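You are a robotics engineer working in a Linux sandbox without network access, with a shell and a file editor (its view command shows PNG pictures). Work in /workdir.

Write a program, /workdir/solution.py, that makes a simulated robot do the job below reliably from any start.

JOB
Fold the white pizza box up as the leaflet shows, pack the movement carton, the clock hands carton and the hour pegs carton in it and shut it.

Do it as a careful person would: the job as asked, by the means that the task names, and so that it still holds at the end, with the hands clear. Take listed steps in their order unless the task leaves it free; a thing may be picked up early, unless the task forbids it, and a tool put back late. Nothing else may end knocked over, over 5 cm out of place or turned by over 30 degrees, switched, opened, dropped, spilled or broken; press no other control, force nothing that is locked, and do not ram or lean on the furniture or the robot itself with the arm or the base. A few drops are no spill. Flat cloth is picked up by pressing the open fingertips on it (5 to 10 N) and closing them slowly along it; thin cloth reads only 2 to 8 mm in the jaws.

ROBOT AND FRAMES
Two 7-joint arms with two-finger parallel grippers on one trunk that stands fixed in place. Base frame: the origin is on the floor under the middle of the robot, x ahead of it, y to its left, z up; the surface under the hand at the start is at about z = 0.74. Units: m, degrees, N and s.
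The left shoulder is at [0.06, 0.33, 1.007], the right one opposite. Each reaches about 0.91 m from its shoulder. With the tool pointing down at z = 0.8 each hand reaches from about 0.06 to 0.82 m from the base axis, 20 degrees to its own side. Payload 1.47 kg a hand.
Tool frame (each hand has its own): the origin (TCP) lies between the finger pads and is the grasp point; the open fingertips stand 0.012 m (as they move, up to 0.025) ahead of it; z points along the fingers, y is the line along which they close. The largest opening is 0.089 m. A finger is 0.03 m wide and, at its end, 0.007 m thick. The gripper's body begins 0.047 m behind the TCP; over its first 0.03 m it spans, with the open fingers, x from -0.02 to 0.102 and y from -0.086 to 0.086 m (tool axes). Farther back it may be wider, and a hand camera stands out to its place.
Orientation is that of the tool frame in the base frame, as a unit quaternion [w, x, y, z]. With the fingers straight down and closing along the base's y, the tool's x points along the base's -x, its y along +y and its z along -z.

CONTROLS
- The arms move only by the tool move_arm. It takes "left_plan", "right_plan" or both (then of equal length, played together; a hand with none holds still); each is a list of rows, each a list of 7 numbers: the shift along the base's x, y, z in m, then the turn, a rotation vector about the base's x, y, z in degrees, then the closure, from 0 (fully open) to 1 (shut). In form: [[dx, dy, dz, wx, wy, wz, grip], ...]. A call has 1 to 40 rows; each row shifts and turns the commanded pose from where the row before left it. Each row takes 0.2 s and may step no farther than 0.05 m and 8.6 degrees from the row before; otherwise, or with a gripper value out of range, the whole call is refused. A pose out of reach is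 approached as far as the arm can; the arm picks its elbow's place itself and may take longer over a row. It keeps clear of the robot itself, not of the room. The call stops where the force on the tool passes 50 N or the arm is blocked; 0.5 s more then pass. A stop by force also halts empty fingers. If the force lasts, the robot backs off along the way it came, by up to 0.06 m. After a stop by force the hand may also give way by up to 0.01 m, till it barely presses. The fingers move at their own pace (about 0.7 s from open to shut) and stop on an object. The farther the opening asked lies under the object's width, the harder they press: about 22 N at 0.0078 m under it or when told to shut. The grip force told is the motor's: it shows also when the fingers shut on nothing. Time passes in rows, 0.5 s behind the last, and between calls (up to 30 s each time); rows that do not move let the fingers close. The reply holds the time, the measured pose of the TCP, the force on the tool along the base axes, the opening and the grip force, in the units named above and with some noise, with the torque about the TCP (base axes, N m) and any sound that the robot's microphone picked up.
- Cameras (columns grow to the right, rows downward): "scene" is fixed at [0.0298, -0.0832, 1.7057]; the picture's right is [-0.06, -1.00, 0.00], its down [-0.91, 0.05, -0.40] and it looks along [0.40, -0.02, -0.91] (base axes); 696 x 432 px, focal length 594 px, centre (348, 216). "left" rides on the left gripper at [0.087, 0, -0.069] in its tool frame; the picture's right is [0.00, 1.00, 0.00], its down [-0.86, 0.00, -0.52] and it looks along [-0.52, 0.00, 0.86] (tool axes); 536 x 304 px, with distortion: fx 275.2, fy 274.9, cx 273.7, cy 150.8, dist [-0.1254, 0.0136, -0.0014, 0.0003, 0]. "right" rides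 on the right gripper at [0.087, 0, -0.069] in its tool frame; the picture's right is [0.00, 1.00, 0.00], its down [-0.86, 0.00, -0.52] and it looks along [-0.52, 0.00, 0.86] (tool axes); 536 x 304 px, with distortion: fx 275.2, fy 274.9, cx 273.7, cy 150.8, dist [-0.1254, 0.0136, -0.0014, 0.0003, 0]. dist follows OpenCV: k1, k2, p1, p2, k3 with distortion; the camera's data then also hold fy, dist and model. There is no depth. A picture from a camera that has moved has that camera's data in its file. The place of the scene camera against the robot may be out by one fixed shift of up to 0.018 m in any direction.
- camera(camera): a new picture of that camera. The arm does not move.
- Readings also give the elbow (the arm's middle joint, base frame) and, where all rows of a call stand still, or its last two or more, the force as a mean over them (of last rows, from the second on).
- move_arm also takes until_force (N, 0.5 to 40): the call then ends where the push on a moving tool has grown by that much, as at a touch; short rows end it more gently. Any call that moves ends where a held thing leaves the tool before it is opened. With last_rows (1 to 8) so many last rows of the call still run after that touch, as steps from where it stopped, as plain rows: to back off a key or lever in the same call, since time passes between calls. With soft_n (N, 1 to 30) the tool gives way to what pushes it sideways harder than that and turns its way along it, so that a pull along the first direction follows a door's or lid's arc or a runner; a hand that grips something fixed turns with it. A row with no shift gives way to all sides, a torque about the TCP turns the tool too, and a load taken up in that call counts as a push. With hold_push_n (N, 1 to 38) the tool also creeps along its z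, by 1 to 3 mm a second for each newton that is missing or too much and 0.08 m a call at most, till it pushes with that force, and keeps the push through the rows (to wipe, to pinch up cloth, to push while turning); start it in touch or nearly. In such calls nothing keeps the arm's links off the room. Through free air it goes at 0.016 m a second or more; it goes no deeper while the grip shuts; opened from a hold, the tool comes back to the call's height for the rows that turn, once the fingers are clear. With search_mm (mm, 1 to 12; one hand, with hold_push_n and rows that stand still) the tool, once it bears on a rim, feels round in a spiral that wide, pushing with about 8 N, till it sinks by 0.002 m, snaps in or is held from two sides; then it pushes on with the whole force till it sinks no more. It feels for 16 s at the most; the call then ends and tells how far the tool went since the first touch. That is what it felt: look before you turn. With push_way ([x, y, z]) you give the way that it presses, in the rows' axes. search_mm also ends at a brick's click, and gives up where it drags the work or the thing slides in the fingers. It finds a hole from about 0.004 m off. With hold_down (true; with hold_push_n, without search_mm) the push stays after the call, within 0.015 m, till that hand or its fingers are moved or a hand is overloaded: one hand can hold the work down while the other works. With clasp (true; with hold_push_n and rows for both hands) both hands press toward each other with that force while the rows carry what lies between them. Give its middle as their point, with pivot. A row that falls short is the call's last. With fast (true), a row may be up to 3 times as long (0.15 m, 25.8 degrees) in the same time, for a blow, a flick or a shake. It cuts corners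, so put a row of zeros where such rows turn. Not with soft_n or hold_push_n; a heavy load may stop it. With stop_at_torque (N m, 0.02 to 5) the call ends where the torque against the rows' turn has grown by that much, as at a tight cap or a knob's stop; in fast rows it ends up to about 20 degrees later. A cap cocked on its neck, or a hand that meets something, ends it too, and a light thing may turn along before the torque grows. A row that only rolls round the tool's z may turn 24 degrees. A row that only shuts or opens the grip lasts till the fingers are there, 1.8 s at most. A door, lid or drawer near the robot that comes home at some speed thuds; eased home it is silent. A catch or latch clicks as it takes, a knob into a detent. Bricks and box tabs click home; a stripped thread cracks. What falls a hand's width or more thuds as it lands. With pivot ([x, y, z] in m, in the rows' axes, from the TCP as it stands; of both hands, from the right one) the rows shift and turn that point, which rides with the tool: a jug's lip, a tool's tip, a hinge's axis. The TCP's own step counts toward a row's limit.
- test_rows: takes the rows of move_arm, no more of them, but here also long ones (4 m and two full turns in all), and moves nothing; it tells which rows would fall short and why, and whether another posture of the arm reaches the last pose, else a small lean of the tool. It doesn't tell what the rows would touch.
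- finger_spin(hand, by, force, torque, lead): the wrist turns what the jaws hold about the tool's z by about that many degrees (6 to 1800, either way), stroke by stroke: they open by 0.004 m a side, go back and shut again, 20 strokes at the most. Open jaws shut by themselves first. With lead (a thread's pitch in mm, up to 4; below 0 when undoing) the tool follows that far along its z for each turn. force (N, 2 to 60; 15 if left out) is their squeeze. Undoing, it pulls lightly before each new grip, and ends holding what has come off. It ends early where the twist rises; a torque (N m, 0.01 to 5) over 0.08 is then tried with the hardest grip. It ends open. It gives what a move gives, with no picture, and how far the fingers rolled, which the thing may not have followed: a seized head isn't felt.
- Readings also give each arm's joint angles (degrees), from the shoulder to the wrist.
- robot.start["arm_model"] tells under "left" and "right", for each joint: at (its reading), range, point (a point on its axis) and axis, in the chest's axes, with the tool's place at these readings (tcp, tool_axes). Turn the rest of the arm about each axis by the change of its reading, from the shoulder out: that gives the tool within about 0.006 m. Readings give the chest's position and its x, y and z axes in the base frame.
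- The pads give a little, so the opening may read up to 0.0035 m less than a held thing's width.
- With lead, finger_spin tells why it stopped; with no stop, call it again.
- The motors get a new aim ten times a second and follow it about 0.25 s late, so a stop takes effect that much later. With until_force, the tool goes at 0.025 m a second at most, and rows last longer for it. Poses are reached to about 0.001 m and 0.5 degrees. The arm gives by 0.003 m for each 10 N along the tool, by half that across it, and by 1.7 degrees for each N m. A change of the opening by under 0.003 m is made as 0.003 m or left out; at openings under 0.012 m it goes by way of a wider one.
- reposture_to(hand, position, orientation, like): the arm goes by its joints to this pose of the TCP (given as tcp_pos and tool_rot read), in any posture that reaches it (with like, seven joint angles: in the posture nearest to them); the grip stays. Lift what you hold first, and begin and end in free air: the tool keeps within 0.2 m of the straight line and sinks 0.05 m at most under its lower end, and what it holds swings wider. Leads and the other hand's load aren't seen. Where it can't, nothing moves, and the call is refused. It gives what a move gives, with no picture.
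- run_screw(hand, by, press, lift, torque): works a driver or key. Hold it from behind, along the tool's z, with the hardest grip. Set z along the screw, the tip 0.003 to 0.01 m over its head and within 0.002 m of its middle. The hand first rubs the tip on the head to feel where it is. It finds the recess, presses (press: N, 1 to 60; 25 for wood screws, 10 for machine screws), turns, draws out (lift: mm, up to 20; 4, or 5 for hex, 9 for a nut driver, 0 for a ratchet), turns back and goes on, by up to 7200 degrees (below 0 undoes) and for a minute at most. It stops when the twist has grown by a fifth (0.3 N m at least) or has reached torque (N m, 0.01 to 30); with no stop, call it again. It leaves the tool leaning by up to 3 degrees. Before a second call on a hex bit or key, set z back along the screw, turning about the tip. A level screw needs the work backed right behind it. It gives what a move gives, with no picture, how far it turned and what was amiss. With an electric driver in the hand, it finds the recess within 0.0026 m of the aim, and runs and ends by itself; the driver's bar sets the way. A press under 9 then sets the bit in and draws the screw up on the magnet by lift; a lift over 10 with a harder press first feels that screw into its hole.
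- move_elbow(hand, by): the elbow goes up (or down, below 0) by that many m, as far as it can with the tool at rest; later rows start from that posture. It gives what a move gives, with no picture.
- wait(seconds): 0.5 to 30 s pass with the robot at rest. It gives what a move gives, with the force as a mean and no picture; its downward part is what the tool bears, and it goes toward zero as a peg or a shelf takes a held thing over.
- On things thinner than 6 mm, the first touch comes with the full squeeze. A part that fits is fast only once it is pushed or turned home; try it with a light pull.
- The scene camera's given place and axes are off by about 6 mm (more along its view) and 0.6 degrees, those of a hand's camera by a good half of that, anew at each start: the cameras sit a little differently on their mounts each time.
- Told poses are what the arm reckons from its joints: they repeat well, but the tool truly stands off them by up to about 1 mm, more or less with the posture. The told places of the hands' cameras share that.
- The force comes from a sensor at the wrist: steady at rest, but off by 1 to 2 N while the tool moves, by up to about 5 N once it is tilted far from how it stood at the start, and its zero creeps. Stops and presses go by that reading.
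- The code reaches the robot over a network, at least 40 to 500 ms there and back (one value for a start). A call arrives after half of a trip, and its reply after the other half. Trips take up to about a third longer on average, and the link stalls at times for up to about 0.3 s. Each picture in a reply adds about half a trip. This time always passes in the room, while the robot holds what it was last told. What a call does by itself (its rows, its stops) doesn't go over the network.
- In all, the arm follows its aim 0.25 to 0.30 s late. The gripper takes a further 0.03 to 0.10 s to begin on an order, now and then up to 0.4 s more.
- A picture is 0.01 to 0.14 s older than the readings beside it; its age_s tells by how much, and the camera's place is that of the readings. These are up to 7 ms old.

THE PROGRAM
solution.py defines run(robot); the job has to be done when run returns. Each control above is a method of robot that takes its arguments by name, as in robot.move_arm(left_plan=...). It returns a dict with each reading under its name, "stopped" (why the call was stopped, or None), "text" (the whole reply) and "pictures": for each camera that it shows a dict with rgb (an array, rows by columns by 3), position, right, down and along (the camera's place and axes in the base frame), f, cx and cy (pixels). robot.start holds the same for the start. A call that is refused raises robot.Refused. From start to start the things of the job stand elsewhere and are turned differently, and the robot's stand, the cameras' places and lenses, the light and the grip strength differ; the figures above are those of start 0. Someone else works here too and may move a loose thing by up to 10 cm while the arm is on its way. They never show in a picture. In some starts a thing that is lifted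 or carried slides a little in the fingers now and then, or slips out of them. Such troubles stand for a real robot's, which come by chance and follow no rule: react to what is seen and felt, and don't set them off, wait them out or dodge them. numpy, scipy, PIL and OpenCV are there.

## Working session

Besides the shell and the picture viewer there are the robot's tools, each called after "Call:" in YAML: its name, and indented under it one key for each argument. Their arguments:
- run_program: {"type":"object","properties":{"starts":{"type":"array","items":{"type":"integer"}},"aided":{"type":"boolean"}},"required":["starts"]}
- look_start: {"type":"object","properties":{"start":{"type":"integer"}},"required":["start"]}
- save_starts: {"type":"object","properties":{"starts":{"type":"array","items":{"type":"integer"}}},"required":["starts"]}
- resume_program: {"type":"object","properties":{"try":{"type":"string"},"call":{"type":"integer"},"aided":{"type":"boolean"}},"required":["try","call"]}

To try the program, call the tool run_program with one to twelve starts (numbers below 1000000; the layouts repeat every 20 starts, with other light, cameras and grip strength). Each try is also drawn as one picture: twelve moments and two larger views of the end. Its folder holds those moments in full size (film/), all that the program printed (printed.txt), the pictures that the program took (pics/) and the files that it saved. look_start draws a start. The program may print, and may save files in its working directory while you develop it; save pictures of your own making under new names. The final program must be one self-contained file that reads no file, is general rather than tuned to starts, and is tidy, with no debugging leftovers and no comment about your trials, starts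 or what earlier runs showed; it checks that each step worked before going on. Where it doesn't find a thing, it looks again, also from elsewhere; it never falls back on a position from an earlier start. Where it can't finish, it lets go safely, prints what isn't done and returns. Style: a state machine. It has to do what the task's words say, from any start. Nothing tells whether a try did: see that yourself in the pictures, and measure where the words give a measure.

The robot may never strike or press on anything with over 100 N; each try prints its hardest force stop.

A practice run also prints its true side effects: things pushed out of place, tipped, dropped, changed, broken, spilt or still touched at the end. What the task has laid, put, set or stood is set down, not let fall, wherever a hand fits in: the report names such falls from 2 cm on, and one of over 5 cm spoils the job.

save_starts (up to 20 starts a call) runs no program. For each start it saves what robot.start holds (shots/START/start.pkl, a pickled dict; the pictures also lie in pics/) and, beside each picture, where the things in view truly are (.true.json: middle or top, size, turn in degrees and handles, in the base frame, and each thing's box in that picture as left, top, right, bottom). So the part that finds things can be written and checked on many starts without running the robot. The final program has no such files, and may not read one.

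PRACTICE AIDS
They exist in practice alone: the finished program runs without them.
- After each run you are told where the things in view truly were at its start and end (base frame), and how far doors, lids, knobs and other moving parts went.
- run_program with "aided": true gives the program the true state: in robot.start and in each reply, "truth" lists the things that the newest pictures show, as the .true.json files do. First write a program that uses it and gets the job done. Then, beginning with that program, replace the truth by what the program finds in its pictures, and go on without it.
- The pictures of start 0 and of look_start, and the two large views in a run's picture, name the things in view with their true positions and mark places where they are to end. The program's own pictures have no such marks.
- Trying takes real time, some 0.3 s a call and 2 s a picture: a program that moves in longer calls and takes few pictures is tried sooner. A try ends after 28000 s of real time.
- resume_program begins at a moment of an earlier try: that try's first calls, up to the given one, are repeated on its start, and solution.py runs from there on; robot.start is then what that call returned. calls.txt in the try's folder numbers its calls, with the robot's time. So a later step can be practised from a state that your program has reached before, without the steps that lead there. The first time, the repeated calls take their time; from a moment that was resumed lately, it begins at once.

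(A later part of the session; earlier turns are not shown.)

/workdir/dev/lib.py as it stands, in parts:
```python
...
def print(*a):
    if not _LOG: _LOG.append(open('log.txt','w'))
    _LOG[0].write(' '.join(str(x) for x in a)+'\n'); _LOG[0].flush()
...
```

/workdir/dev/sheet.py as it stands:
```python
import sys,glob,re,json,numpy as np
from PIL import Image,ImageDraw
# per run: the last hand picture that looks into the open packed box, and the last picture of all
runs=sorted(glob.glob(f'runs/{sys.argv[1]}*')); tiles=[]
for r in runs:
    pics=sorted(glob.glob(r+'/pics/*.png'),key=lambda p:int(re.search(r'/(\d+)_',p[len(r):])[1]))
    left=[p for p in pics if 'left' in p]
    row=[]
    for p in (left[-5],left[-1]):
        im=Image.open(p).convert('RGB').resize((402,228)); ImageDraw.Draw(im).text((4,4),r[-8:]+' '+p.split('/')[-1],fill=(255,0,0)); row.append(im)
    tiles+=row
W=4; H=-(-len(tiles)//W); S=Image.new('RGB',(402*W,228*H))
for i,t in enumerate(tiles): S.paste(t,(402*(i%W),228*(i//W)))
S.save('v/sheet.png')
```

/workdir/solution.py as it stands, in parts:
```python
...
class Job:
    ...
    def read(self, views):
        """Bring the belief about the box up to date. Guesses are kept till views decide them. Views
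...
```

Call:
run_program:
  starts: [380,381,382,383,384,385,386,387,388,389]

```text
start 380: the program ran to its end; ended at 1151 s after 559 calls; force stops 0; side effects: none; picture: runs/132_start380/film.png
truly, at the start (base frame, m): white pizza box middle [0.423, -0.136, 0.741], turned -174.0 degrees; movement carton middle [0.559, 0.179, 0.763], turned 100.0 degrees; white pizza box inside top [0.423, -0.138, 0.743], turned -174.0 degrees; clock hands carton middle [0.475, 0.163, 0.76], turned 100.0 degrees; hour pegs carton middle [0.401, 0.15, 0.761], turned 100.0 degrees; white pizza box back wall middle [0.436, -0.252, 0.741], turned to -0.0 degrees (shut 90.0, open 0.0); order goods board middle [0.48, 0.164, 0.746], turned 100.0 degrees; white pizza box right back ear middle [0.316, -0.265, 0.741], turned to 0.0 degrees (shut 90.0, open 0.0); white pizza box right side middle [0.303, -0.15, 0.741], turned to 0.0 degrees (shut 90.0, open 0.0); white pizza box left back ear middle [0.556, -0.238, 0.741], turned to 0.0 degrees (shut 90.0, open 0.0); box folding leaflet middle [0.672, -0.198, 0.873], turned -84.0 degrees; white pizza box left side middle [0.543, -0.123, 0.741], turned to 0.0 degrees (shut 90.0, open 0.0); white pizza box inner wall middle [0.404, 0.034, 0.741], turned to 0.0 degrees (shut 90.0, open 0.0); white pizza box lid middle [0.449, -0.362, 0.741], turned to 0.0 degrees (shut 90.0, open 0.0); white pizza box wall top middle [0.407, 0.007, 0.741], turned to -0.0 degrees (shut 90.0, open 0.0); white pizza box front wall middle [0.41, -0.021, 0.741], turned to -0.0 degrees (shut 90.0, open 0.0)
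truly, at the end (base frame, m): white pizza box middle [0.347, -0.253, 0.741], turned 180.0 degrees; white pizza box back wall middle [0.347, -0.346, 0.766], turned to 87.4 degrees (shut 90.0, open 0.0); white pizza box left back ear middle [0.416, -0.342, 0.766], turned to 89.4 degrees (shut 90.0, open 0.0); green cloth middle [0.482, 0.429, 0.757], its own corners [[0.441, 0.544, 0.741], [0.47, 0.453, 0.74], [0.598, 0.333, 0.741], [0.417, 0.393, 0.741]], 25% lying open; white pizza box lid middle [0.347, -0.26, 0.791], turned to 92.4 degrees (shut 90.0, open 0.0); white pizza box right lid wing middle [0.257, -0.256, 0.772], turned to 94.6 degrees (shut 90.0, open 0.0); white pizza box right side middle [0.251, -0.252, 0.766], turned to 90.0 degrees (shut 90.0, open 0.0); white pizza box left lid wing middle [0.437, -0.258, 0.772], turned to 96.1 degrees (shut 90.0, open 0.0); white pizza box left side middle [0.444, -0.254, 0.766], turned to 89.2 degrees (shut 90.0, open 0.0); white pizza box wall top middle [0.348, -0.164, 0.791], turned to 90.2 degrees (shut 90.0, open 0.0); white pizza box lid flap middle [0.348, -0.173, 0.771], turned to 87.2 degrees (shut 90.0, open 0.0); white pizza box inner wall middle [0.348, -0.168, 0.766], turned to 89.0 degrees (shut 90.0, open 0.0); white pizza box front wall middle [0.348, -0.161, 0.766], turned to 89.4 degrees (shut 90.0, open 0.0); order goods board middle [0.48, 0.164, 0.746], turned 100.0 degrees
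truly, parts that move: white pizza box back wall turns from 90 (shut) to 0 (open) degrees: -0 at the start, -0.4 to 90.5 on the way, 87.4 at the end; white pizza box right back ear turns from 90 (shut) to 0 (open) degrees: 0 at the start, -23.4 to 150.9 on the way, 89.4 at the end; white pizza box right side turns from 90 (shut) to 0 (open) degrees: 0 at the start, 0 to 144.5 on the way, 90 at the end; white pizza box left back ear turns from 90 (shut) to 0 (open) degrees: 0 at the start, -27.9 to 153.5 on the way, 89.4 at the end; white pizza box left side turns from 90 (shut) to 0 (open) degrees: 0 at the start, 0 to 146.3 on the way, 89.2 at the end; white pizza box inner wall turns from 90 (shut) to 0 (open) degrees: 0 at the start, 0 to 110.4 on the way, 89 at the end; white pizza box lid turns from 90 (shut) to 0 (open) degrees: 0 at the start, -0.1 to 92.4 on the way, 92.4 at the end; white pizza box wall top turns from 90 (shut) to 0 (open) degrees: -0 at the start, -0 to 97.1 on the way, 90.2 at the end
The box is folded, packed and shut.

start 381: the program ran to its end; ended at 1028 s after 516 calls; force stops 0; side effects: none; picture: runs/132_start381/film.png
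truly, at the start (base frame, m): white pizza box middle [0.459, -0.158, 0.741], turned 178.0 degrees; movement carton middle [0.408, 0.162, 0.763], turned -103.0 degrees; white pizza box inside top [0.459, -0.159, 0.743], turned 178.0 degrees; clock hands carton middle [0.491, 0.143, 0.76], turned -103.0 degrees; hour pegs carton middle [0.564, 0.125, 0.761], turned -103.0 degrees; white pizza box right side middle [0.338, -0.154, 0.741], turned to 0.0 degrees (shut 90.0, open 0.0); white pizza box front wall middle [0.462, -0.041, 0.741], turned to -0.0 degrees (shut 90.0, open 0.0); white pizza box back wall middle [0.456, -0.274, 0.741], turned to -0.0 degrees (shut 90.0, open 0.0); white pizza box wall top middle [0.463, -0.013, 0.741], turned to -0.0 degrees (shut 90.0, open 0.0); white pizza box left side middle [0.58, -0.161, 0.741], turned to 0.0 degrees (shut 90.0, open 0.0); white pizza box right front ear middle [0.342, -0.037, 0.741], turned to -0.0 degrees (shut 90.0, open 0.0); white pizza box right back ear middle [0.335, -0.27, 0.741], turned to 0.0 degrees (shut 90.0, open 0.0); white pizza box inner wall middle [0.464, 0.014, 0.741], turned to 0.0 degrees (shut 90.0, open 0.0); white pizza box left front ear middle [0.583, -0.043, 0.741], turned to -0.0 degrees (shut 90.0, open 0.0); white pizza box left back ear middle [0.577, -0.276, 0.741], turned to 0.0 degrees (shut 90.0, open 0.0); order goods board middle [0.486, 0.144, 0.746], turned -103.0 degrees
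truly, at the end (base frame, m): white pizza box middle [0.487, -0.175, 0.741], turned 163.0 degrees; white pizza box back wall middle [0.46, -0.264, 0.766], turned to 87.5 degrees (shut 90.0, open 0.0); white pizza box left back ear middle [0.528, -0.28, 0.766], turned to 89.4 degrees (shut 90.0, open 0.0); white pizza box lid middle [0.485, -0.182, 0.79], turned to 92.8 degrees (shut 90.0, open 0.0); white pizza box right lid wing middle [0.4, -0.153, 0.771], turned to 95.9 degrees (shut 90.0, open 0.0); white pizza box right side middle [0.395, -0.147, 0.766], turned to 89.9 degrees (shut 90.0, open 0.0); white pizza box left lid wing middle [0.572, -0.205, 0.771], turned to 97.5 degrees (shut 90.0, open 0.0); white pizza box left side middle [0.58, -0.204, 0.766], turned to 89.9 degrees (shut 90.0, open 0.0)
truly, parts that move: white pizza box right side turns from 90 (shut) to 0 (open) degrees: 0 at the start, 0 to 152.9 on the way, 89.9 at the end; white pizza box front wall turns from 90 (shut) to 0 (open) degrees: -0 at the start, -0 to 90.5 on the way, 89.4 at the end; white pizza box back wall turns from 90 (shut) to 0 (open) degrees: -0 at the start, -0.3 to 90.5 on the way, 87.5 at the end; white pizza box wall top turns from 90 (shut) to 0 (open) degrees: -0 at the start, -0 to 97.3 on the way, 93.4 at the end; white pizza box left side turns from 90 (shut) to 0 (open) degrees: 0 at the start, 0 to 151 on the way, 89.9 at the end; white pizza box right front ear turns from 90 (shut) to 0 (open) degrees: -0 at the start, -53.3 to 149.9 on the way, 89.6 at the end; white pizza box right back ear turns from 90 (shut) to 0 (open) degrees: 0 at the start, -53.2 to 152.5 on the way, 89.4 at the end; white pizza box inner wall turns from 90 (shut) to 0 (open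) degrees: 0 at the start, 0 to 108.8 on the way, 85.8 at the end
The box is folded, packed and shut.

start 382: the program ran to its end; ended at 1151 s after 514 calls; force stops 0; side effects: none; picture: runs/132_start382/film.png
truly, at the start (base frame, m): white pizza box middle [0.492, -0.262, 0.741], turned -178.0 degrees; movement carton middle [0.473, 0.001, 0.763], turned 9.0 degrees; white pizza box inside top [0.492, -0.263, 0.743], turned -178.0 degrees; clock hands carton middle [0.459, 0.085, 0.76], turned 9.0 degrees; hour pegs carton middle [0.447, 0.159, 0.761], turned 9.0 degrees; order goods board middle [0.46, 0.08, 0.746], turned 9.0 degrees; white pizza box back wall middle [0.496, -0.378, 0.741], turned to -0.0 degrees (shut 90.0, open 0.0); white pizza box left back ear middle [0.617, -0.373, 0.741], turned to 0.0 degrees (shut 90.0, open 0.0); white pizza box left side middle [0.613, -0.258, 0.741], turned to 0.0 degrees (shut 90.0, open 0.0); white pizza box right back ear middle [0.375, -0.381, 0.741], turned to 0.0 degrees (shut 90.0, open 0.0); white pizza box right side middle [0.371, -0.266, 0.741], turned to 0.0 degrees (shut 90.0, open 0.0); white pizza box inner wall middle [0.486, -0.09, 0.741], turned to 0.0 degrees (shut 90.0, open 0.0); white pizza box lid middle [0.5, -0.489, 0.741], turned to 0.0 degrees (shut 90.0, open 0.0); white pizza box wall top middle [0.487, -0.118, 0.741], turned to -0.0 degrees (shut 90.0, open 0.0); white pizza box front wall middle [0.488, -0.145, 0.741], turned to -0.0 degrees (shut 90.0, open 0.0); box folding leaflet middle [0.781, -0.286, 0.873], turned -89.0 degrees
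truly, at the end (base frame, m): white pizza box middle [0.4, -0.232, 0.741], turned 180.0 degrees; white pizza box back wall middle [0.4, -0.325, 0.766], turned to 87.5 degrees (shut 90.0, open 0.0); white pizza box left back ear middle [0.469, -0.321, 0.766], turned to 89.4 degrees (shut 90.0, open 0.0); white pizza box lid middle [0.4, -0.239, 0.79], turned to 92.8 degrees (shut 90.0, open 0.0); white pizza box right side middle [0.303, -0.232, 0.766], turned to 89.8 degrees (shut 90.0, open 0.0); white pizza box left lid wing middle [0.489, -0.236, 0.771], turned to 98.4 degrees (shut 90.0, open 0.0); green cloth middle [0.582, 0.329, 0.757], its own corners [[0.541, 0.444, 0.741], [0.57, 0.353, 0.74], [0.698, 0.233, 0.741], [0.517, 0.293, 0.741]], 25% lying open; white pizza box left side middle [0.497, -0.232, 0.766], turned to 89.7 degrees (shut 90.0, open 0.0); white pizza box wall top middle [0.4, -0.144, 0.79], turned to 93.4 degrees (shut 90.0, open 0.0); white pizza box lid flap middle [0.4, -0.152, 0.769], turned to 86.8 degrees (shut 90.0, open 0.0); white pizza box inner wall middle [0.4, -0.148, 0.766], turned to 85.8 degrees (shut 90.0, open 0.0); white pizza box front wall middle [0.4, -0.14, 0.766], turned to 89.4 degrees (shut 90.0, open 0.0)
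truly, parts that move: white pizza box back wall turns from 90 (shut) to 0 (open) degrees: -0 at the start, -0.1 to 90.5 on the way, 87.5 at the end; white pizza box left back ear turns from 90 (shut) to 0 (open) degrees: 0 at the start, -47.5 to 153.8 on the way, 89.4 at the end; white pizza box left side turns from 90 (shut) to 0 (open) degrees: 0 at the start, 0 to 151.1 on the way, 89.7 at the end; white pizza box right back ear turns from 90 (shut) to 0 (open) degrees: 0 at the start, -27.9 to 155.2 on the way, 89.4 at the end; white pizza box right side turns from 90 (shut) to 0 (open) degrees: 0 at the start, 0 to 146.1 on the way, 89.8 at the end; white pizza box inner wall turns from 90 (shut) to 0 (open) degrees: 0 at the start, 0 to 109.9 on the way, 85.8 at the end; white pizza box lid turns from 90 (shut) to 0 (open) degrees: 0 at the start, -0.2 to 92.8 on the way, 92.8 at the end; white pizza box wall top turns from 90 (shut) to 0 (open) degrees: -0 at the start, -0 to 97.3 on the way, 93.4 at the end
The box is folded, packed and shut.

start 383: the program ran to its end; ended at 1277 s after 589 calls; force stops 0; side effects: none; picture: runs/132_start383/film.png
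truly, at the start (base frame, m): white pizza box middle [0.421, -0.148, 0.741], turned 178.0 degrees; movement carton middle [0.546, 0.197, 0.763], turned 92.0 degrees; white pizza box inside top [0.421, -0.149, 0.743], turned 178.0 degrees; clock hands carton middle [0.461, 0.194, 0.76], turned 92.0 degrees; hour pegs carton middle [0.386, 0.191, 0.761], turned 92.0 degrees; box folding leaflet middle [0.683, -0.167, 0.873], turned -87.0 degrees; order goods board middle [0.466, 0.194, 0.746], turned 92.0 degrees; white pizza box left side middle [0.542, -0.152, 0.741], turned to 0.0 degrees (shut 90.0, open 0.0); white pizza box left back ear middle [0.538, -0.267, 0.741], turned to 0.0 degrees (shut 90.0, open 0.0); white pizza box back wall middle [0.417, -0.264, 0.741], turned to -0.0 degrees (shut 90.0, open 0.0); white pizza box left front ear middle [0.546, -0.034, 0.741], turned to -0.0 degrees (shut 90.0, open 0.0); white pizza box front wall middle [0.425, -0.031, 0.741], turned to -0.0 degrees (shut 90.0, open 0.0); white pizza box left lid wing middle [0.524, -0.382, 0.741], turned to 0.0 degrees (shut 90.0, open 0.0); white pizza box inner wall middle [0.427, 0.024, 0.741], turned to 0.0 degrees (shut 90.0, open 0.0); white pizza box lid middle [0.413, -0.375, 0.741], turned to 0.0 degrees (shut 90.0, open 0.0); white pizza box wall top middle [0.426, -0.004, 0.741], turned to -0.0 degrees (shut 90.0, open 0.0)
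truly, at the end (base frame, m): white pizza box middle [0.349, -0.258, 0.741], turned 180.0 degrees; white pizza box inside top [0.349, -0.26, 0.743], turned 180.0 degrees; white pizza box back wall middle [0.349, -0.351, 0.766], turned to 87.5 degrees (shut 90.0, open 0.0); green cloth middle [0.482, 0.479, 0.757], its own corners [[0.441, 0.594, 0.741], [0.47, 0.503, 0.74], [0.598, 0.383, 0.741], [0.417, 0.443, 0.741]], 25% lying open; white pizza box left back ear middle [0.418, -0.347, 0.766], turned to 89.4 degrees (shut 90.0, open 0.0); white pizza box lid middle [0.349, -0.265, 0.79], turned to 93.1 degrees (shut 90.0, open 0.0); white pizza box right lid wing middle [0.259, -0.262, 0.771], turned to 95.5 degrees (shut 90.0, open 0.0); white pizza box right side middle [0.253, -0.258, 0.766], turned to 89.8 degrees (shut 90.0, open 0.0); white pizza box left lid wing middle [0.439, -0.262, 0.771], turned to 96.7 degrees (shut 90.0, open 0.0); white pizza box left side middle [0.446, -0.258, 0.766], turned to 89.3 degrees (shut 90.0, open 0.0); white pizza box wall top middle [0.35, -0.17, 0.791], turned to 90.4 degrees (shut 90.0, open 0.0); white pizza box lid flap middle [0.35, -0.178, 0.769], turned to 86.6 degrees (shut 90.0, open 0.0); white pizza box inner wall middle [0.35, -0.173, 0.766], turned to 88.8 degrees (shut 90.0, open 0.0); white pizza box front wall middle [0.35, -0.166, 0.766], turned to 89.4 degrees (shut 90.0, open 0.0); order goods board middle [0.466, 0.194, 0.746], turned 92.0 degrees
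truly, parts that move: white pizza box left side turns from 90 (shut) to 0 (open) degrees: 0 at the start, 0 to 147.5 on the way, 89.3 at the end; white pizza box left back ear turns from 90 (shut) to 0 (open) degrees: 0 at the start, -32.8 to 153.8 on the way, 89.4 at the end; white pizza box back wall turns from 90 (shut) to 0 (open) degrees: -0 at the start, -0.2 to 90.5 on the way, 87.5 at the end; white pizza box left front ear turns from 90 (shut) to 0 (open) degrees: -0 at the start, -32.9 to 148.2 on the way, 89.6 at the end; white pizza box front wall turns from 90 (shut) to 0 (open) degrees: -0 at the start, -0 to 91 on the way, 89.4 at the end; white pizza box left lid wing turns from 90 (shut) to 0 (open) degrees: 0 at the start, 0 to 166 on the way, 96.7 at the end; white pizza box inner wall turns from 90 (shut) to 0 (open) degrees: 0 at the start, 0 to 109.9 on the way, 88.8 at the end; white pizza box lid turns from 90 (shut) to 0 (open) degrees: 0 at the start, 0 to 93.1 on the way, 93.1 at the end
pack the second carton: stopped in row 14 (left hand): the held thing left the tool; the commanded pose is now the measured one
pack the second carton: stopped in row 9 (left hand): the held thing left the tool; the commanded pose is now the measured one
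The box is folded, packed and shut.

start 384: the program ran to its end; ended at 1412 s after 590 calls; force stops 0; side effects: none; picture: runs/132_start384/film.png
truly, at the start (base frame, m): white pizza box middle [0.416, -0.17, 0.741], turned 173.0 degrees; movement carton middle [0.553, 0.101, 0.763], turned 83.0 degrees; white pizza box inside top [0.416, -0.171, 0.743], turned 173.0 degrees; clock hands carton middle [0.469, 0.112, 0.76], turned 83.0 degrees; hour pegs carton middle [0.394, 0.121, 0.761], turned 83.0 degrees; order goods board middle [0.474, 0.111, 0.746], turned 83.0 degrees; green cloth middle [0.482, 0.379, 0.757], its own corners [[0.441, 0.494, 0.741], [0.47, 0.403, 0.74], [0.598, 0.283, 0.741], [0.417, 0.343, 0.741]], 25% lying open; white pizza box back wall middle [0.401, -0.285, 0.741], turned to -0.0 degrees (shut 90.0, open 0.0); white pizza box inner wall middle [0.438, 0.001, 0.741], turned to 0.0 degrees (shut 90.0, open 0.0); white pizza box left side middle [0.536, -0.185, 0.741], turned to 0.0 degrees (shut 90.0, open 0.0); white pizza box right side middle [0.296, -0.154, 0.741], turned to 0.0 degrees (shut 90.0, open 0.0); white pizza box front wall middle [0.431, -0.054, 0.741], turned to -0.0 degrees (shut 90.0, open 0.0); white pizza box left back ear middle [0.521, -0.3, 0.741], turned to 0.0 degrees (shut 90.0, open 0.0); white pizza box wall top middle [0.434, -0.027, 0.741], turned to -0.0 degrees (shut 90.0, open 0.0); white pizza box right back ear middle [0.281, -0.269, 0.741], turned to 0.0 degrees (shut 90.0, open 0.0); box folding leaflet middle [0.696, -0.288, 0.873], turned -87.0 degrees
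truly, at the end (base frame, m): white pizza box middle [0.35, -0.257, 0.741], turned -180.0 degrees; white pizza box back wall middle [0.351, -0.349, 0.766], turned to 87.5 degrees (shut 90.0, open 0.0); white pizza box left back ear middle [0.42, -0.345, 0.766], turned to 89.4 degrees (shut 90.0, open 0.0); green cloth middle [0.482, 0.379, 0.757], its own corners [[0.441, 0.494, 0.741], [0.47, 0.403, 0.74], [0.598, 0.283, 0.741], [0.417, 0.343, 0.741]], 25% lying open; white pizza box lid middle [0.35, -0.264, 0.79], turned to 92.9 degrees (shut 90.0, open 0.0); white pizza box right lid wing middle [0.261, -0.261, 0.771], turned to 96.9 degrees (shut 90.0, open 0.0); white pizza box right side middle [0.254, -0.257, 0.766], turned to 90.0 degrees (shut 90.0, open 0.0); white pizza box left lid wing middle [0.441, -0.261, 0.771], turned to 93.8 degrees (shut 90.0, open 0.0); white pizza box left side middle [0.447, -0.257, 0.766], turned to 89.4 degrees (shut 90.0, open 0.0); white pizza box wall top middle [0.35, -0.168, 0.79], turned to 91.3 degrees (shut 90.0, open 0.0); white pizza box lid flap middle [0.35, -0.177, 0.769], turned to 86.8 degrees (shut 90.0, open 0.0); white pizza box inner wall middle [0.35, -0.172, 0.766], turned to 87.9 degrees (shut 90.0, open 0.0); white pizza box front wall middle [0.35, -0.165, 0.766], turned to 89.4 degrees (shut 90.0, open 0.0); box folding leaflet middle [0.696, -0.288, 0.873], turned -87.0 degrees
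truly, parts that move: white pizza box back wall turns from 90 (shut) to 0 (open) degrees: -0 at the start, -0.1 to 90.5 on the way, 87.5 at the end; white pizza box inner wall turns from 90 (shut) to 0 (open) degrees: 0 at the start, 0 to 109.1 on the way, 87.9 at the end; white pizza box left side turns from 90 (shut) to 0 (open) degrees: 0 at the start, 0 to 145.2 on the way, 89.4 at the end; white pizza box right side turns from 90 (shut) to 0 (open) degrees: 0 at the start, 0 to 146 on the way, 90 at the end; white pizza box front wall turns from 90 (shut) to 0 (open) degrees: -0 at the start, -0 to 90.7 on the way, 89.4 at the end; white pizza box left back ear turns from 90 (shut) to 0 (open) degrees: 0 at the start, -25.5 to 152.3 on the way, 89.4 at the end; white pizza box wall top turns from 90 (shut) to 0 (open) degrees: -0 at the start, -0 to 96.6 on the way, 91.3 at the end; white pizza box right back ear turns from 90 (shut) to 0 (open) degrees: 0 at the start, -27.6 to 154.8 on the way, 89.4 at the end
pack the first carton: stopped in row 20 (left hand): the held thing left the tool; the commanded pose is now the measured one
The box is folded, packed and shut.

start 385: the program ran to its end; ended at 1199 s after 562 calls; force stops 0; side effects: none; picture: runs/132_start385/film.png
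truly, at the start (base frame, m): white pizza box middle [0.43, -0.136, 0.741], turned 153.0 degrees; movement carton middle [0.353, 0.182, 0.763], turned -95.0 degrees; white pizza box inside top [0.429, -0.138, 0.743], turned 153.0 degrees; clock hands carton middle [0.437, 0.175, 0.76], turned -95.0 degrees; hour pegs carton middle [0.512, 0.168, 0.761], turned -95.0 degrees; order goods board middle [0.432, 0.175, 0.746], turned -95.0 degrees; white pizza box back wall middle [0.376, -0.24, 0.741], turned to -0.0 degrees (shut 90.0, open 0.0); white pizza box left side middle [0.537, -0.192, 0.741], turned to 0.0 degrees (shut 90.0, open 0.0); white pizza box front wall middle [0.483, -0.033, 0.741], turned to -0.0 degrees (shut 90.0, open 0.0); white pizza box right side middle [0.322, -0.081, 0.741], turned to 0.0 degrees (shut 90.0, open 0.0); white pizza box left back ear middle [0.484, -0.295, 0.741], turned to 0.0 degrees (shut 90.0, open 0.0); white pizza box wall top middle [0.495, -0.008, 0.741], turned to -0.0 degrees (shut 90.0, open 0.0); white pizza box right back ear middle [0.269, -0.184, 0.741], turned to 0.0 degrees (shut 90.0, open 0.0); white pizza box left front ear middle [0.591, -0.087, 0.741], turned to -0.0 degrees (shut 90.0, open 0.0); white pizza box inner wall middle [0.508, 0.016, 0.741], turned to 0.0 degrees (shut 90.0, open 0.0); white pizza box right front ear middle [0.376, 0.023, 0.741], turned to -0.0 degrees (shut 90.0, open 0.0)
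truly, at the end (base frame, m): white pizza box middle [0.46, -0.132, 0.741], turned 179.0 degrees; green cloth middle [0.532, 0.479, 0.757], its own corners [[0.491, 0.594, 0.741], [0.52, 0.503, 0.74], [0.648, 0.383, 0.741], [0.467, 0.443, 0.741]], 25% lying open; white pizza box back wall middle [0.458, -0.225, 0.766], turned to 87.4 degrees (shut 90.0, open 0.0); white pizza box left back ear middle [0.528, -0.221, 0.766], turned to 89.4 degrees (shut 90.0, open 0.0); order goods board middle [0.432, 0.175, 0.746], turned -95.0 degrees; white pizza box right lid wing middle [0.37, -0.134, 0.772], turned to 96.5 degrees (shut 90.0, open 0.0); white pizza box lid middle [0.459, -0.139, 0.791], turned to 92.4 degrees (shut 90.0, open 0.0); white pizza box right side middle [0.363, -0.13, 0.766], turned to 89.2 degrees (shut 90.0, open 0.0)
truly, parts that move: white pizza box back wall turns from 90 (shut) to 0 (open) degrees: -0 at the start, -0.2 to 90.5 on the way, 87.4 at the end; white pizza box left side turns from 90 (shut) to 0 (open) degrees: 0 at the start, 0 to 146.1 on the way, 89.5 at the end; white pizza box front wall turns from 90 (shut) to 0 (open) degrees: -0 at the start, -0 to 90.8 on the way, 89.4 at the end; white pizza box right side turns from 90 (shut) to 0 (open) degrees: 0 at the start, 0 to 146.6 on the way, 89.2 at the end; white pizza box left back ear turns from 90 (shut) to 0 (open) degrees: 0 at the start, -27.9 to 153.5 on the way, 89.4 at the end; white pizza box wall top turns from 90 (shut) to 0 (open) degrees: -0 at the start, -0 to 97.3 on the way, 90.4 at the end; white pizza box right back ear turns from 90 (shut) to 0 (open) degrees: 0 at the start, -28.6 to 151.4 on the way, 89.4 at the end; white pizza box left front ear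 turns from 90 (shut) to 0 (open) degrees: -0 at the start, -27.9 to 150.6 on the way, 89.6 at the end
pack the first carton: stopped in row 15 (left hand): the held thing left the tool; the commanded pose is now the measured one
pack the third carton: stopped in row 5 (left hand): the held thing left the tool; the commanded pose is now the measured one
The box is folded, packed and shut.

start 386: the program ran to its end; ended at 946 s after 469 calls; force stops 0; side effects: none; picture: runs/132_start386/film.png
truly, at the start (base frame, m): white pizza box middle [0.524, -0.078, 0.741], turned -174.0 degrees; movement carton middle [0.454, 0.223, 0.763], turned -88.0 degrees; white pizza box inside top [0.524, -0.08, 0.743], turned -174.0 degrees; clock hands carton middle [0.538, 0.225, 0.76], turned -88.0 degrees; hour pegs carton middle [0.613, 0.227, 0.761], turned -88.0 degrees; white pizza box right side middle [0.403, -0.091, 0.741], turned to 0.0 degrees (shut 90.0, open 0.0); white pizza box right back ear middle [0.416, -0.206, 0.741], turned to 0.0 degrees (shut 90.0, open 0.0); white pizza box back wall middle [0.536, -0.194, 0.741], turned to -0.0 degrees (shut 90.0, open 0.0); white pizza box right front ear middle [0.391, 0.026, 0.741], turned to -0.0 degrees (shut 90.0, open 0.0); white pizza box front wall middle [0.512, 0.037, 0.741], turned to -0.0 degrees (shut 90.0, open 0.0); order goods board middle [0.533, 0.225, 0.746], turned -88.0 degrees; white pizza box wall top middle [0.509, 0.065, 0.741], turned to -0.0 degrees (shut 90.0, open 0.0); white pizza box left side middle [0.644, -0.066, 0.741], turned to 0.0 degrees (shut 90.0, open 0.0); white pizza box inner wall middle [0.506, 0.092, 0.741], turned to 0.0 degrees (shut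 90.0, open 0.0); white pizza box right lid wing middle [0.438, -0.319, 0.741], turned to 0.0 degrees (shut 90.0, open 0.0); white pizza box left back ear middle [0.656, -0.181, 0.741], turned to 0.0 degrees (shut 90.0, open 0.0)
truly, at the end (base frame, m): white pizza box middle [0.493, -0.094, 0.741], turned -172.0 degrees; green cloth middle [0.632, 0.529, 0.757], its own corners [[0.591, 0.644, 0.741], [0.62, 0.552, 0.74], [0.748, 0.433, 0.741], [0.568, 0.492, 0.741]], 25% lying open; order goods board middle [0.533, 0.225, 0.746], turned -88.0 degrees; white pizza box back wall middle [0.505, -0.185, 0.766], turned to 87.5 degrees (shut 90.0, open 0.0)
truly, parts that move: white pizza box right side turns from 90 (shut) to 0 (open) degrees: 0 at the start, 0 to 145.2 on the way, 89.5 at the end; white pizza box right back ear turns from 90 (shut) to 0 (open) degrees: 0 at the start, -25.2 to 150.5 on the way, 89.4 at the end; white pizza box back wall turns from 90 (shut) to 0 (open) degrees: -0 at the start, -0.1 to 90.5 on the way, 87.5 at the end; white pizza box right front ear turns from 90 (shut) to 0 (open) degrees: -0 at the start, -25.2 to 147.9 on the way, 89.6 at the end; white pizza box front wall turns from 90 (shut) to 0 (open) degrees: -0 at the start, -0 to 90.9 on the way, 89.4 at the end; white pizza box wall top turns from 90 (shut) to 0 (open) degrees: -0 at the start, -0 to 97.4 on the way, 93 at the end; white pizza box left side turns from 90 (shut) to 0 (open) degrees: 0 at the start, 0 to 143.9 on the way, 89.5 at the end; white pizza box inner wall turns from 90 (shut) to 0 (open) degrees: 0 at the start, 0 to 109.7 on the way, 86.2 at the end
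The box is folded, packed and shut.

start 387: the program ran to its end; ended at 892 s after 487 calls; force stops 0; side effects: none; picture: runs/132_start387/film.png
truly, at the start (base frame, m): white pizza box middle [0.448, -0.137, 0.741], turned -171.0 degrees; movement carton middle [0.524, 0.165, 0.763], turned 72.0 degrees; white pizza box inside top [0.448, -0.139, 0.743], turned -171.0 degrees; clock hands carton middle [0.444, 0.192, 0.76], turned 72.0 degrees; hour pegs carton middle [0.372, 0.215, 0.761], turned 72.0 degrees; order goods board middle [0.448, 0.19, 0.746], turned 72.0 degrees; white pizza box back wall middle [0.466, -0.252, 0.741], turned to -0.0 degrees (shut 90.0, open 0.0); white pizza box right side middle [0.328, -0.155, 0.741], turned to 0.0 degrees (shut 90.0, open 0.0); white pizza box front wall middle [0.431, -0.022, 0.741], turned to -0.0 degrees (shut 90.0, open 0.0); white pizza box left side middle [0.568, -0.119, 0.741], turned to 0.0 degrees (shut 90.0, open 0.0); white pizza box right back ear middle [0.346, -0.27, 0.741], turned to 0.0 degrees (shut 90.0, open 0.0); white pizza box wall top middle [0.426, 0.005, 0.741], turned to -0.0 degrees (shut 90.0, open 0.0); white pizza box left back ear middle [0.585, -0.233, 0.741], turned to 0.0 degrees (shut 90.0, open 0.0); white pizza box right front ear middle [0.311, -0.039, 0.741], turned to -0.0 degrees (shut 90.0, open 0.0); white pizza box inner wall middle [0.422, 0.033, 0.741], turned to -0.0 degrees (shut 90.0, open 0.0); white pizza box left front ear middle [0.55, -0.003, 0.741], turned to -0.0 degrees (shut 90.0, open 0.0)
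truly, at the end (base frame, m): white pizza box middle [0.459, -0.137, 0.741], turned -173.0 degrees; green cloth middle [0.532, 0.479, 0.757], its own corners [[0.491, 0.594, 0.741], [0.52, 0.503, 0.74], [0.648, 0.383, 0.741], [0.467, 0.443, 0.741]], 25% lying open; white pizza box back wall middle [0.47, -0.229, 0.766], turned to 87.5 degrees (shut 90.0, open 0.0); order goods board middle [0.448, 0.19, 0.746], turned 72.0 degrees; white pizza box right lid wing middle [0.37, -0.153, 0.77], turned to 95.6 degrees (shut 90.0, open 0.0); white pizza box right side middle [0.363, -0.15, 0.766], turned to 89.4 degrees (shut 90.0, open 0.0); white pizza box left back ear middle [0.539, -0.216, 0.766], turned to 89.4 degrees (shut 90.0, open 0.0); white pizza box lid middle [0.46, -0.144, 0.789], turned to 93.2 degrees (shut 90.0, open 0.0)
truly, parts that move: white pizza box back wall turns from 90 (shut) to 0 (open) degrees: -0 at the start, -0.1 to 90.5 on the way, 87.5 at the end; white pizza box right side turns from 90 (shut) to 0 (open) degrees: 0 at the start, 0 to 149.6 on the way, 89.4 at the end; white pizza box front wall turns from 90 (shut) to 0 (open) degrees: -0 at the start, -0 to 90.5 on the way, 89.4 at the end; white pizza box left side turns from 90 (shut) to 0 (open) degrees: 0 at the start, 0 to 148.8 on the way, 89.4 at the end; white pizza box right back ear turns from 90 (shut) to 0 (open) degrees: 0 at the start, -41.4 to 155.4 on the way, 89.4 at the end; white pizza box wall top turns from 90 (shut) to 0 (open) degrees: -0 at the start, -0 to 97.1 on the way, 92.2 at the end; white pizza box left back ear turns from 90 (shut) to 0 (open) degrees: 0 at the start, -38.1 to 152.5 on the way, 89.4 at the end; white pizza box right front ear turns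 from 90 (shut) to 0 (open) degrees: -0 at the start, -41.4 to 150.8 on the way, 89.6 at the end
The box is folded, packed and shut.

start 388: the program ran to its end; ended at 951 s after 458 calls; force stops 0; side effects: none; picture: runs/132_start388/film.png
truly, at the start (base frame, m): white pizza box middle [0.497, -0.108, 0.741], turned 175.0 degrees; movement carton middle [0.471, 0.251, 0.763], turned -89.0 degrees; white pizza box inside top [0.497, -0.109, 0.743], turned 175.0 degrees; clock hands carton middle [0.556, 0.252, 0.76], turned -89.0 degrees; hour pegs carton middle [0.631, 0.253, 0.761], turned -89.0 degrees; order goods board middle [0.551, 0.252, 0.746], turned -89.0 degrees; white pizza box right side middle [0.377, -0.097, 0.741], turned to 0.0 degrees (shut 90.0, open 0.0); white pizza box inner wall middle [0.512, 0.063, 0.741], turned to 0.0 degrees (shut 90.0, open 0.0); white pizza box right back ear middle [0.367, -0.212, 0.741], turned to 0.0 degrees (shut 90.0, open 0.0); white pizza box right front ear middle [0.387, 0.02, 0.741], turned to -0.0 degrees (shut 90.0, open 0.0); white pizza box wall top middle [0.51, 0.036, 0.741], turned to -0.0 degrees (shut 90.0, open 0.0); white pizza box back wall middle [0.487, -0.223, 0.741], turned to -0.0 degrees (shut 90.0, open 0.0); white pizza box front wall middle [0.507, 0.008, 0.741], turned to -0.0 degrees (shut 90.0, open 0.0); green cloth middle [0.582, 0.479, 0.757], its own corners [[0.541, 0.594, 0.741], [0.57, 0.502, 0.74], [0.698, 0.383, 0.741], [0.518, 0.442, 0.741]], 25% lying open; white pizza box right lid wing middle [0.367, -0.328, 0.741], turned to 0.0 degrees (shut 90.0, open 0.0); white pizza box left side middle [0.618, -0.118, 0.741], turned to 0.0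 degrees (shut 90.0, open 0.0)
truly, at the end (base frame, m): white pizza box middle [0.475, -0.09, 0.741], turned -173.0 degrees; white pizza box inside top [0.475, -0.092, 0.743], turned -173.0 degrees; green cloth middle [0.582, 0.479, 0.757], its own corners [[0.541, 0.594, 0.741], [0.57, 0.502, 0.74], [0.698, 0.383, 0.741], [0.518, 0.442, 0.741]], 25% lying open; order goods board middle [0.551, 0.252, 0.746], turned -89.0 degrees; white pizza box back wall middle [0.486, -0.182, 0.766], turned to 87.4 degrees (shut 90.0, open 0.0)
truly, parts that move: white pizza box right side turns from 90 (shut) to 0 (open) degrees: 0 at the start, 0 to 145.2 on the way, 89.8 at the end; white pizza box inner wall turns from 90 (shut) to 0 (open) degrees: 0 at the start, 0 to 109.3 on the way, 84.5 at the end; white pizza box right back ear turns from 90 (shut) to 0 (open) degrees: 0 at the start, -25.6 to 154.1 on the way, 89.4 at the end; white pizza box right front ear turns from 90 (shut) to 0 (open) degrees: -0 at the start, -25.6 to 148.5 on the way, 89.6 at the end; white pizza box wall top turns from 90 (shut) to 0 (open) degrees: -0 at the start, -0 to 97.4 on the way, 94.7 at the end; white pizza box back wall turns from 90 (shut) to 0 (open) degrees: -0 at the start, -0.1 to 90.5 on the way, 87.4 at the end; white pizza box front wall turns from 90 (shut) to 0 (open) degrees: -0 at the start, -0 to 90.7 on the way, 89.4 at the end; white pizza box right lid wing turns from 90 (shut) to 0 (open) degrees: 0 at the start, 0 to 164.3 on the way, 94.9 at the end
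The box is folded, packed and shut.

start 389: the program ran to its end; ended at 1006 s after 493 calls; force stops 0; side effects: none; picture: runs/132_start389/film.png
truly, at the start (base frame, m): white pizza box middle [0.546, -0.247, 0.741], turned 152.0 degrees; movement carton middle [0.65, 0.045, 0.763], turned 78.0 degrees; white pizza box inside top [0.545, -0.249, 0.743], turned 152.0 degrees; clock hands carton middle [0.567, 0.063, 0.76], turned 78.0 degrees; hour pegs carton middle [0.494, 0.078, 0.761], turned 78.0 degrees; white pizza box right back ear middle [0.384, -0.292, 0.741], turned to 0.0 degrees (shut 90.0, open 0.0); white pizza box right side middle [0.439, -0.19, 0.741], turned to 0.0 degrees (shut 90.0, open 0.0); order goods board middle [0.572, 0.062, 0.746], turned 78.0 degrees; white pizza box back wall middle [0.491, -0.35, 0.741], turned to -0.0 degrees (shut 90.0, open 0.0); white pizza box right lid wing middle [0.339, -0.398, 0.741], turned to 0.0 degrees (shut 90.0, open 0.0); white pizza box right front ear middle [0.495, -0.087, 0.741], turned to -0.0 degrees (shut 90.0, open 0.0); white pizza box lid middle [0.438, -0.447, 0.741], turned to -0.0 degrees (shut 90.0, open 0.0); white pizza box front wall middle [0.601, -0.145, 0.741], turned to -0.0 degrees (shut 90.0, open 0.0); white pizza box wall top middle [0.614, -0.121, 0.741], turned to -0.0 degrees (shut 90.0, open 0.0); white pizza box left back ear middle [0.597, -0.407, 0.741], turned to 0.0 degrees (shut 90.0, open 0.0); white pizza box inner wall middle [0.627, -0.096, 0.741], turned to 0.0 degrees (shut 90.0, open 0.0)
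truly, at the end (base frame, m): white pizza box middle [0.478, -0.173, 0.741], turned -173.0 degrees; white pizza box back wall middle [0.489, -0.265, 0.766], turned to 87.5 degrees (shut 90.0, open 0.0); white pizza box right lid wing middle [0.389, -0.188, 0.771], turned to 96.9 degrees (shut 90.0, open 0.0); white pizza box right side middle [0.382, -0.185, 0.766], turned to 89.5 degrees (shut 90.0, open 0.0); white pizza box left back ear middle [0.557, -0.252, 0.766], turned to 89.4 degrees (shut 90.0, open 0.0); white pizza box lid middle [0.479, -0.18, 0.79], turned to 93.0 degrees (shut 90.0, open 0.0); green cloth middle [0.632, 0.33, 0.757], its own corners [[0.591, 0.444, 0.741], [0.62, 0.353, 0.74], [0.748, 0.233, 0.741], [0.567, 0.293, 0.741]], 25% lying open
truly, parts that move: white pizza box right back ear turns from 90 (shut) to 0 (open) degrees: 0 at the start, -31.2 to 153.1 on the way, 89.4 at the end; white pizza box right side turns from 90 (shut) to 0 (open) degrees: 0 at the start, 0 to 147.6 on the way, 89.5 at the end; white pizza box back wall turns from 90 (shut) to 0 (open) degrees: -0 at the start, -0.3 to 90.5 on the way, 87.5 at the end; white pizza box right lid wing turns from 90 (shut) to 0 (open) degrees: 0 at the start, 0 to 166.9 on the way, 96.9 at the end; white pizza box right front ear turns from 90 (shut) to 0 (open) degrees: -0 at the start, -31.3 to 152.9 on the way, 89.6 at the end; white pizza box lid turns from 90 (shut) to 0 (open) degrees: -0 at the start, -0 to 93 on the way, 93 at the end; white pizza box front wall turns from 90 (shut) to 0 (open) degrees: -0 at the start, -0 to 90.8 on the way, 89.4 at the end; white pizza box wall top turns from 90 (shut) to 0 (open) degrees: -0 at the start, -0 to 97.4 on the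 way, 91.7 at the end
The box is folded, packed and shut.
```

```bash
cd /workdir && cmp solution.py keep/solution_131.py && echo "final file in place" && python3 dev/sheet.py '13[12]'
```

```text
final file in place
```

View /workdir/v/sheet.png

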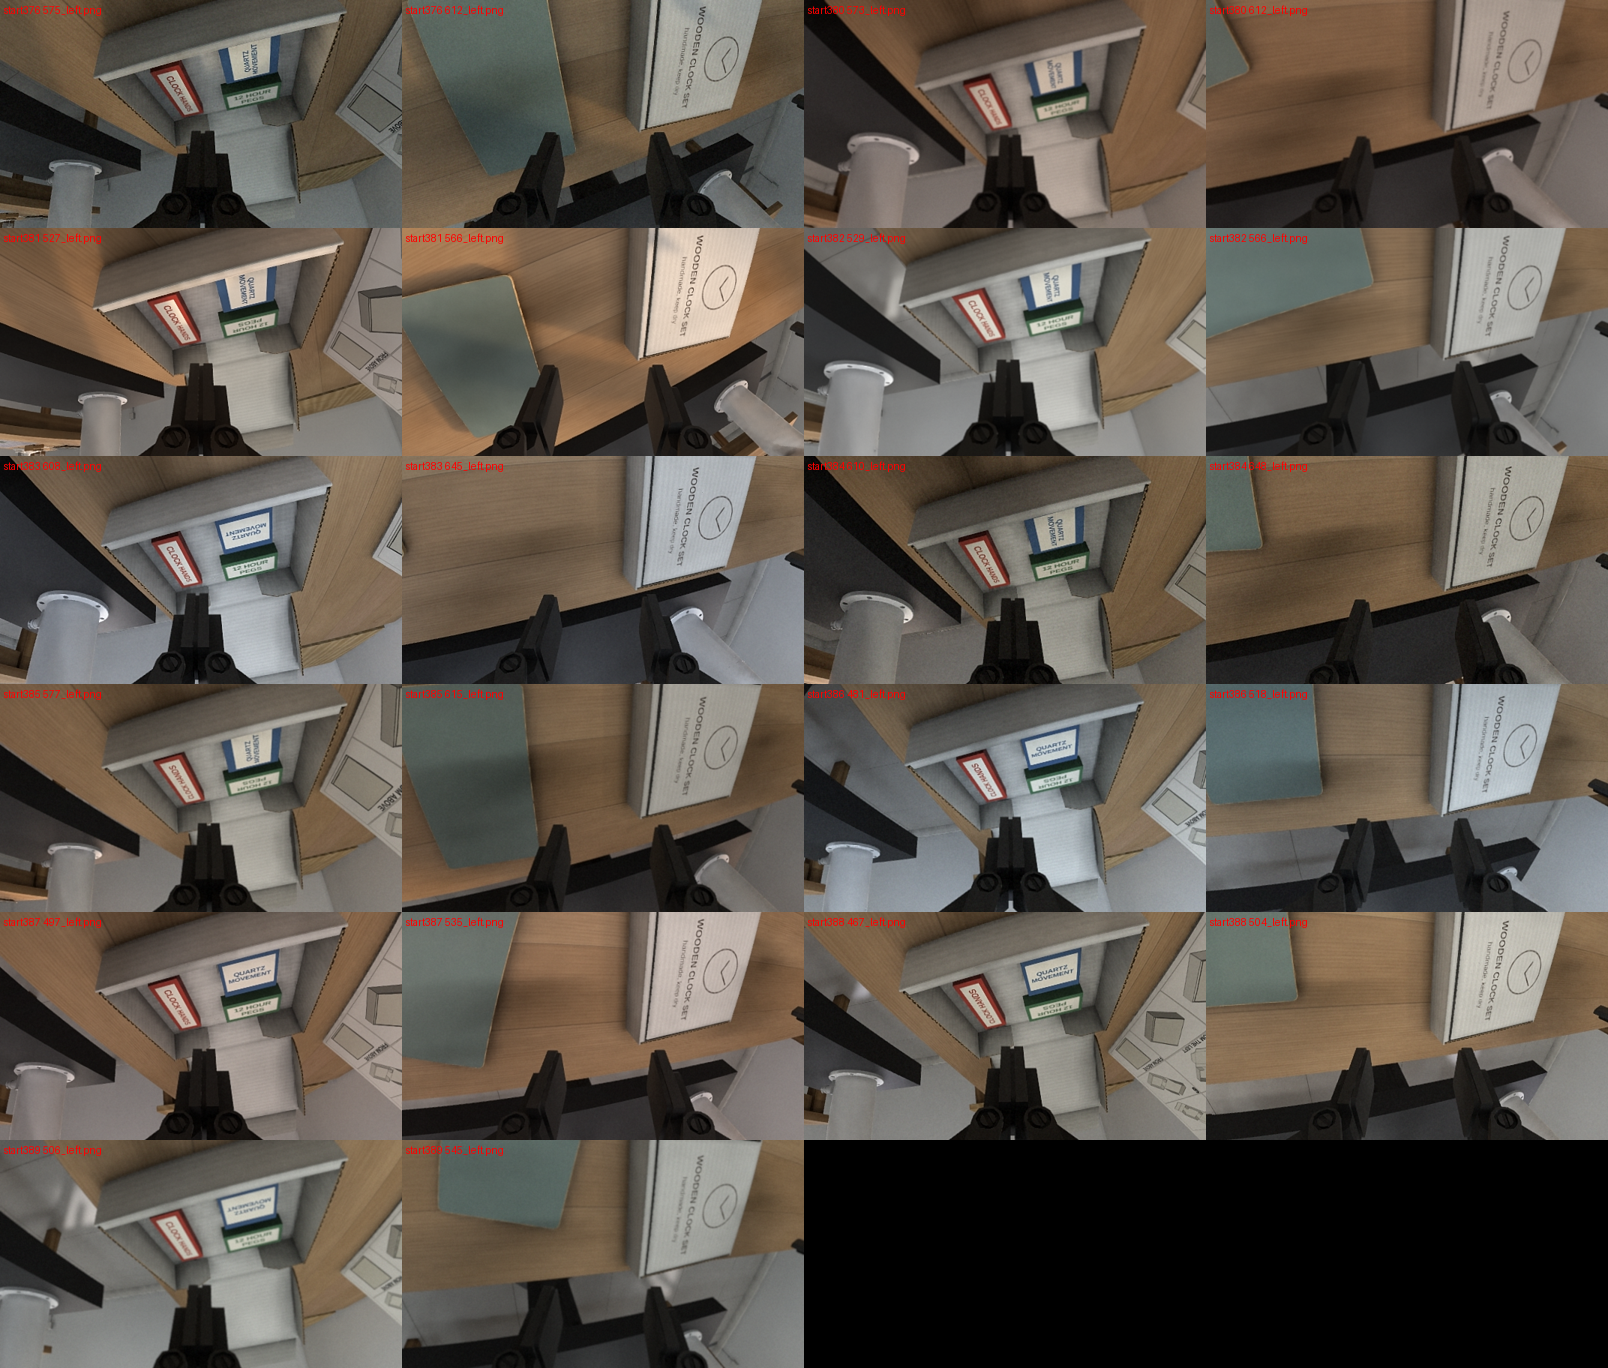

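```bash
cd /workdir && cmp solution.py keep/solution_131.py && echo same && python3 -c "import ast;ast.parse(open('solution.py').read());print('parses')"; wc -l solution.py
```

```text
same
parses
2343 solution.py
```

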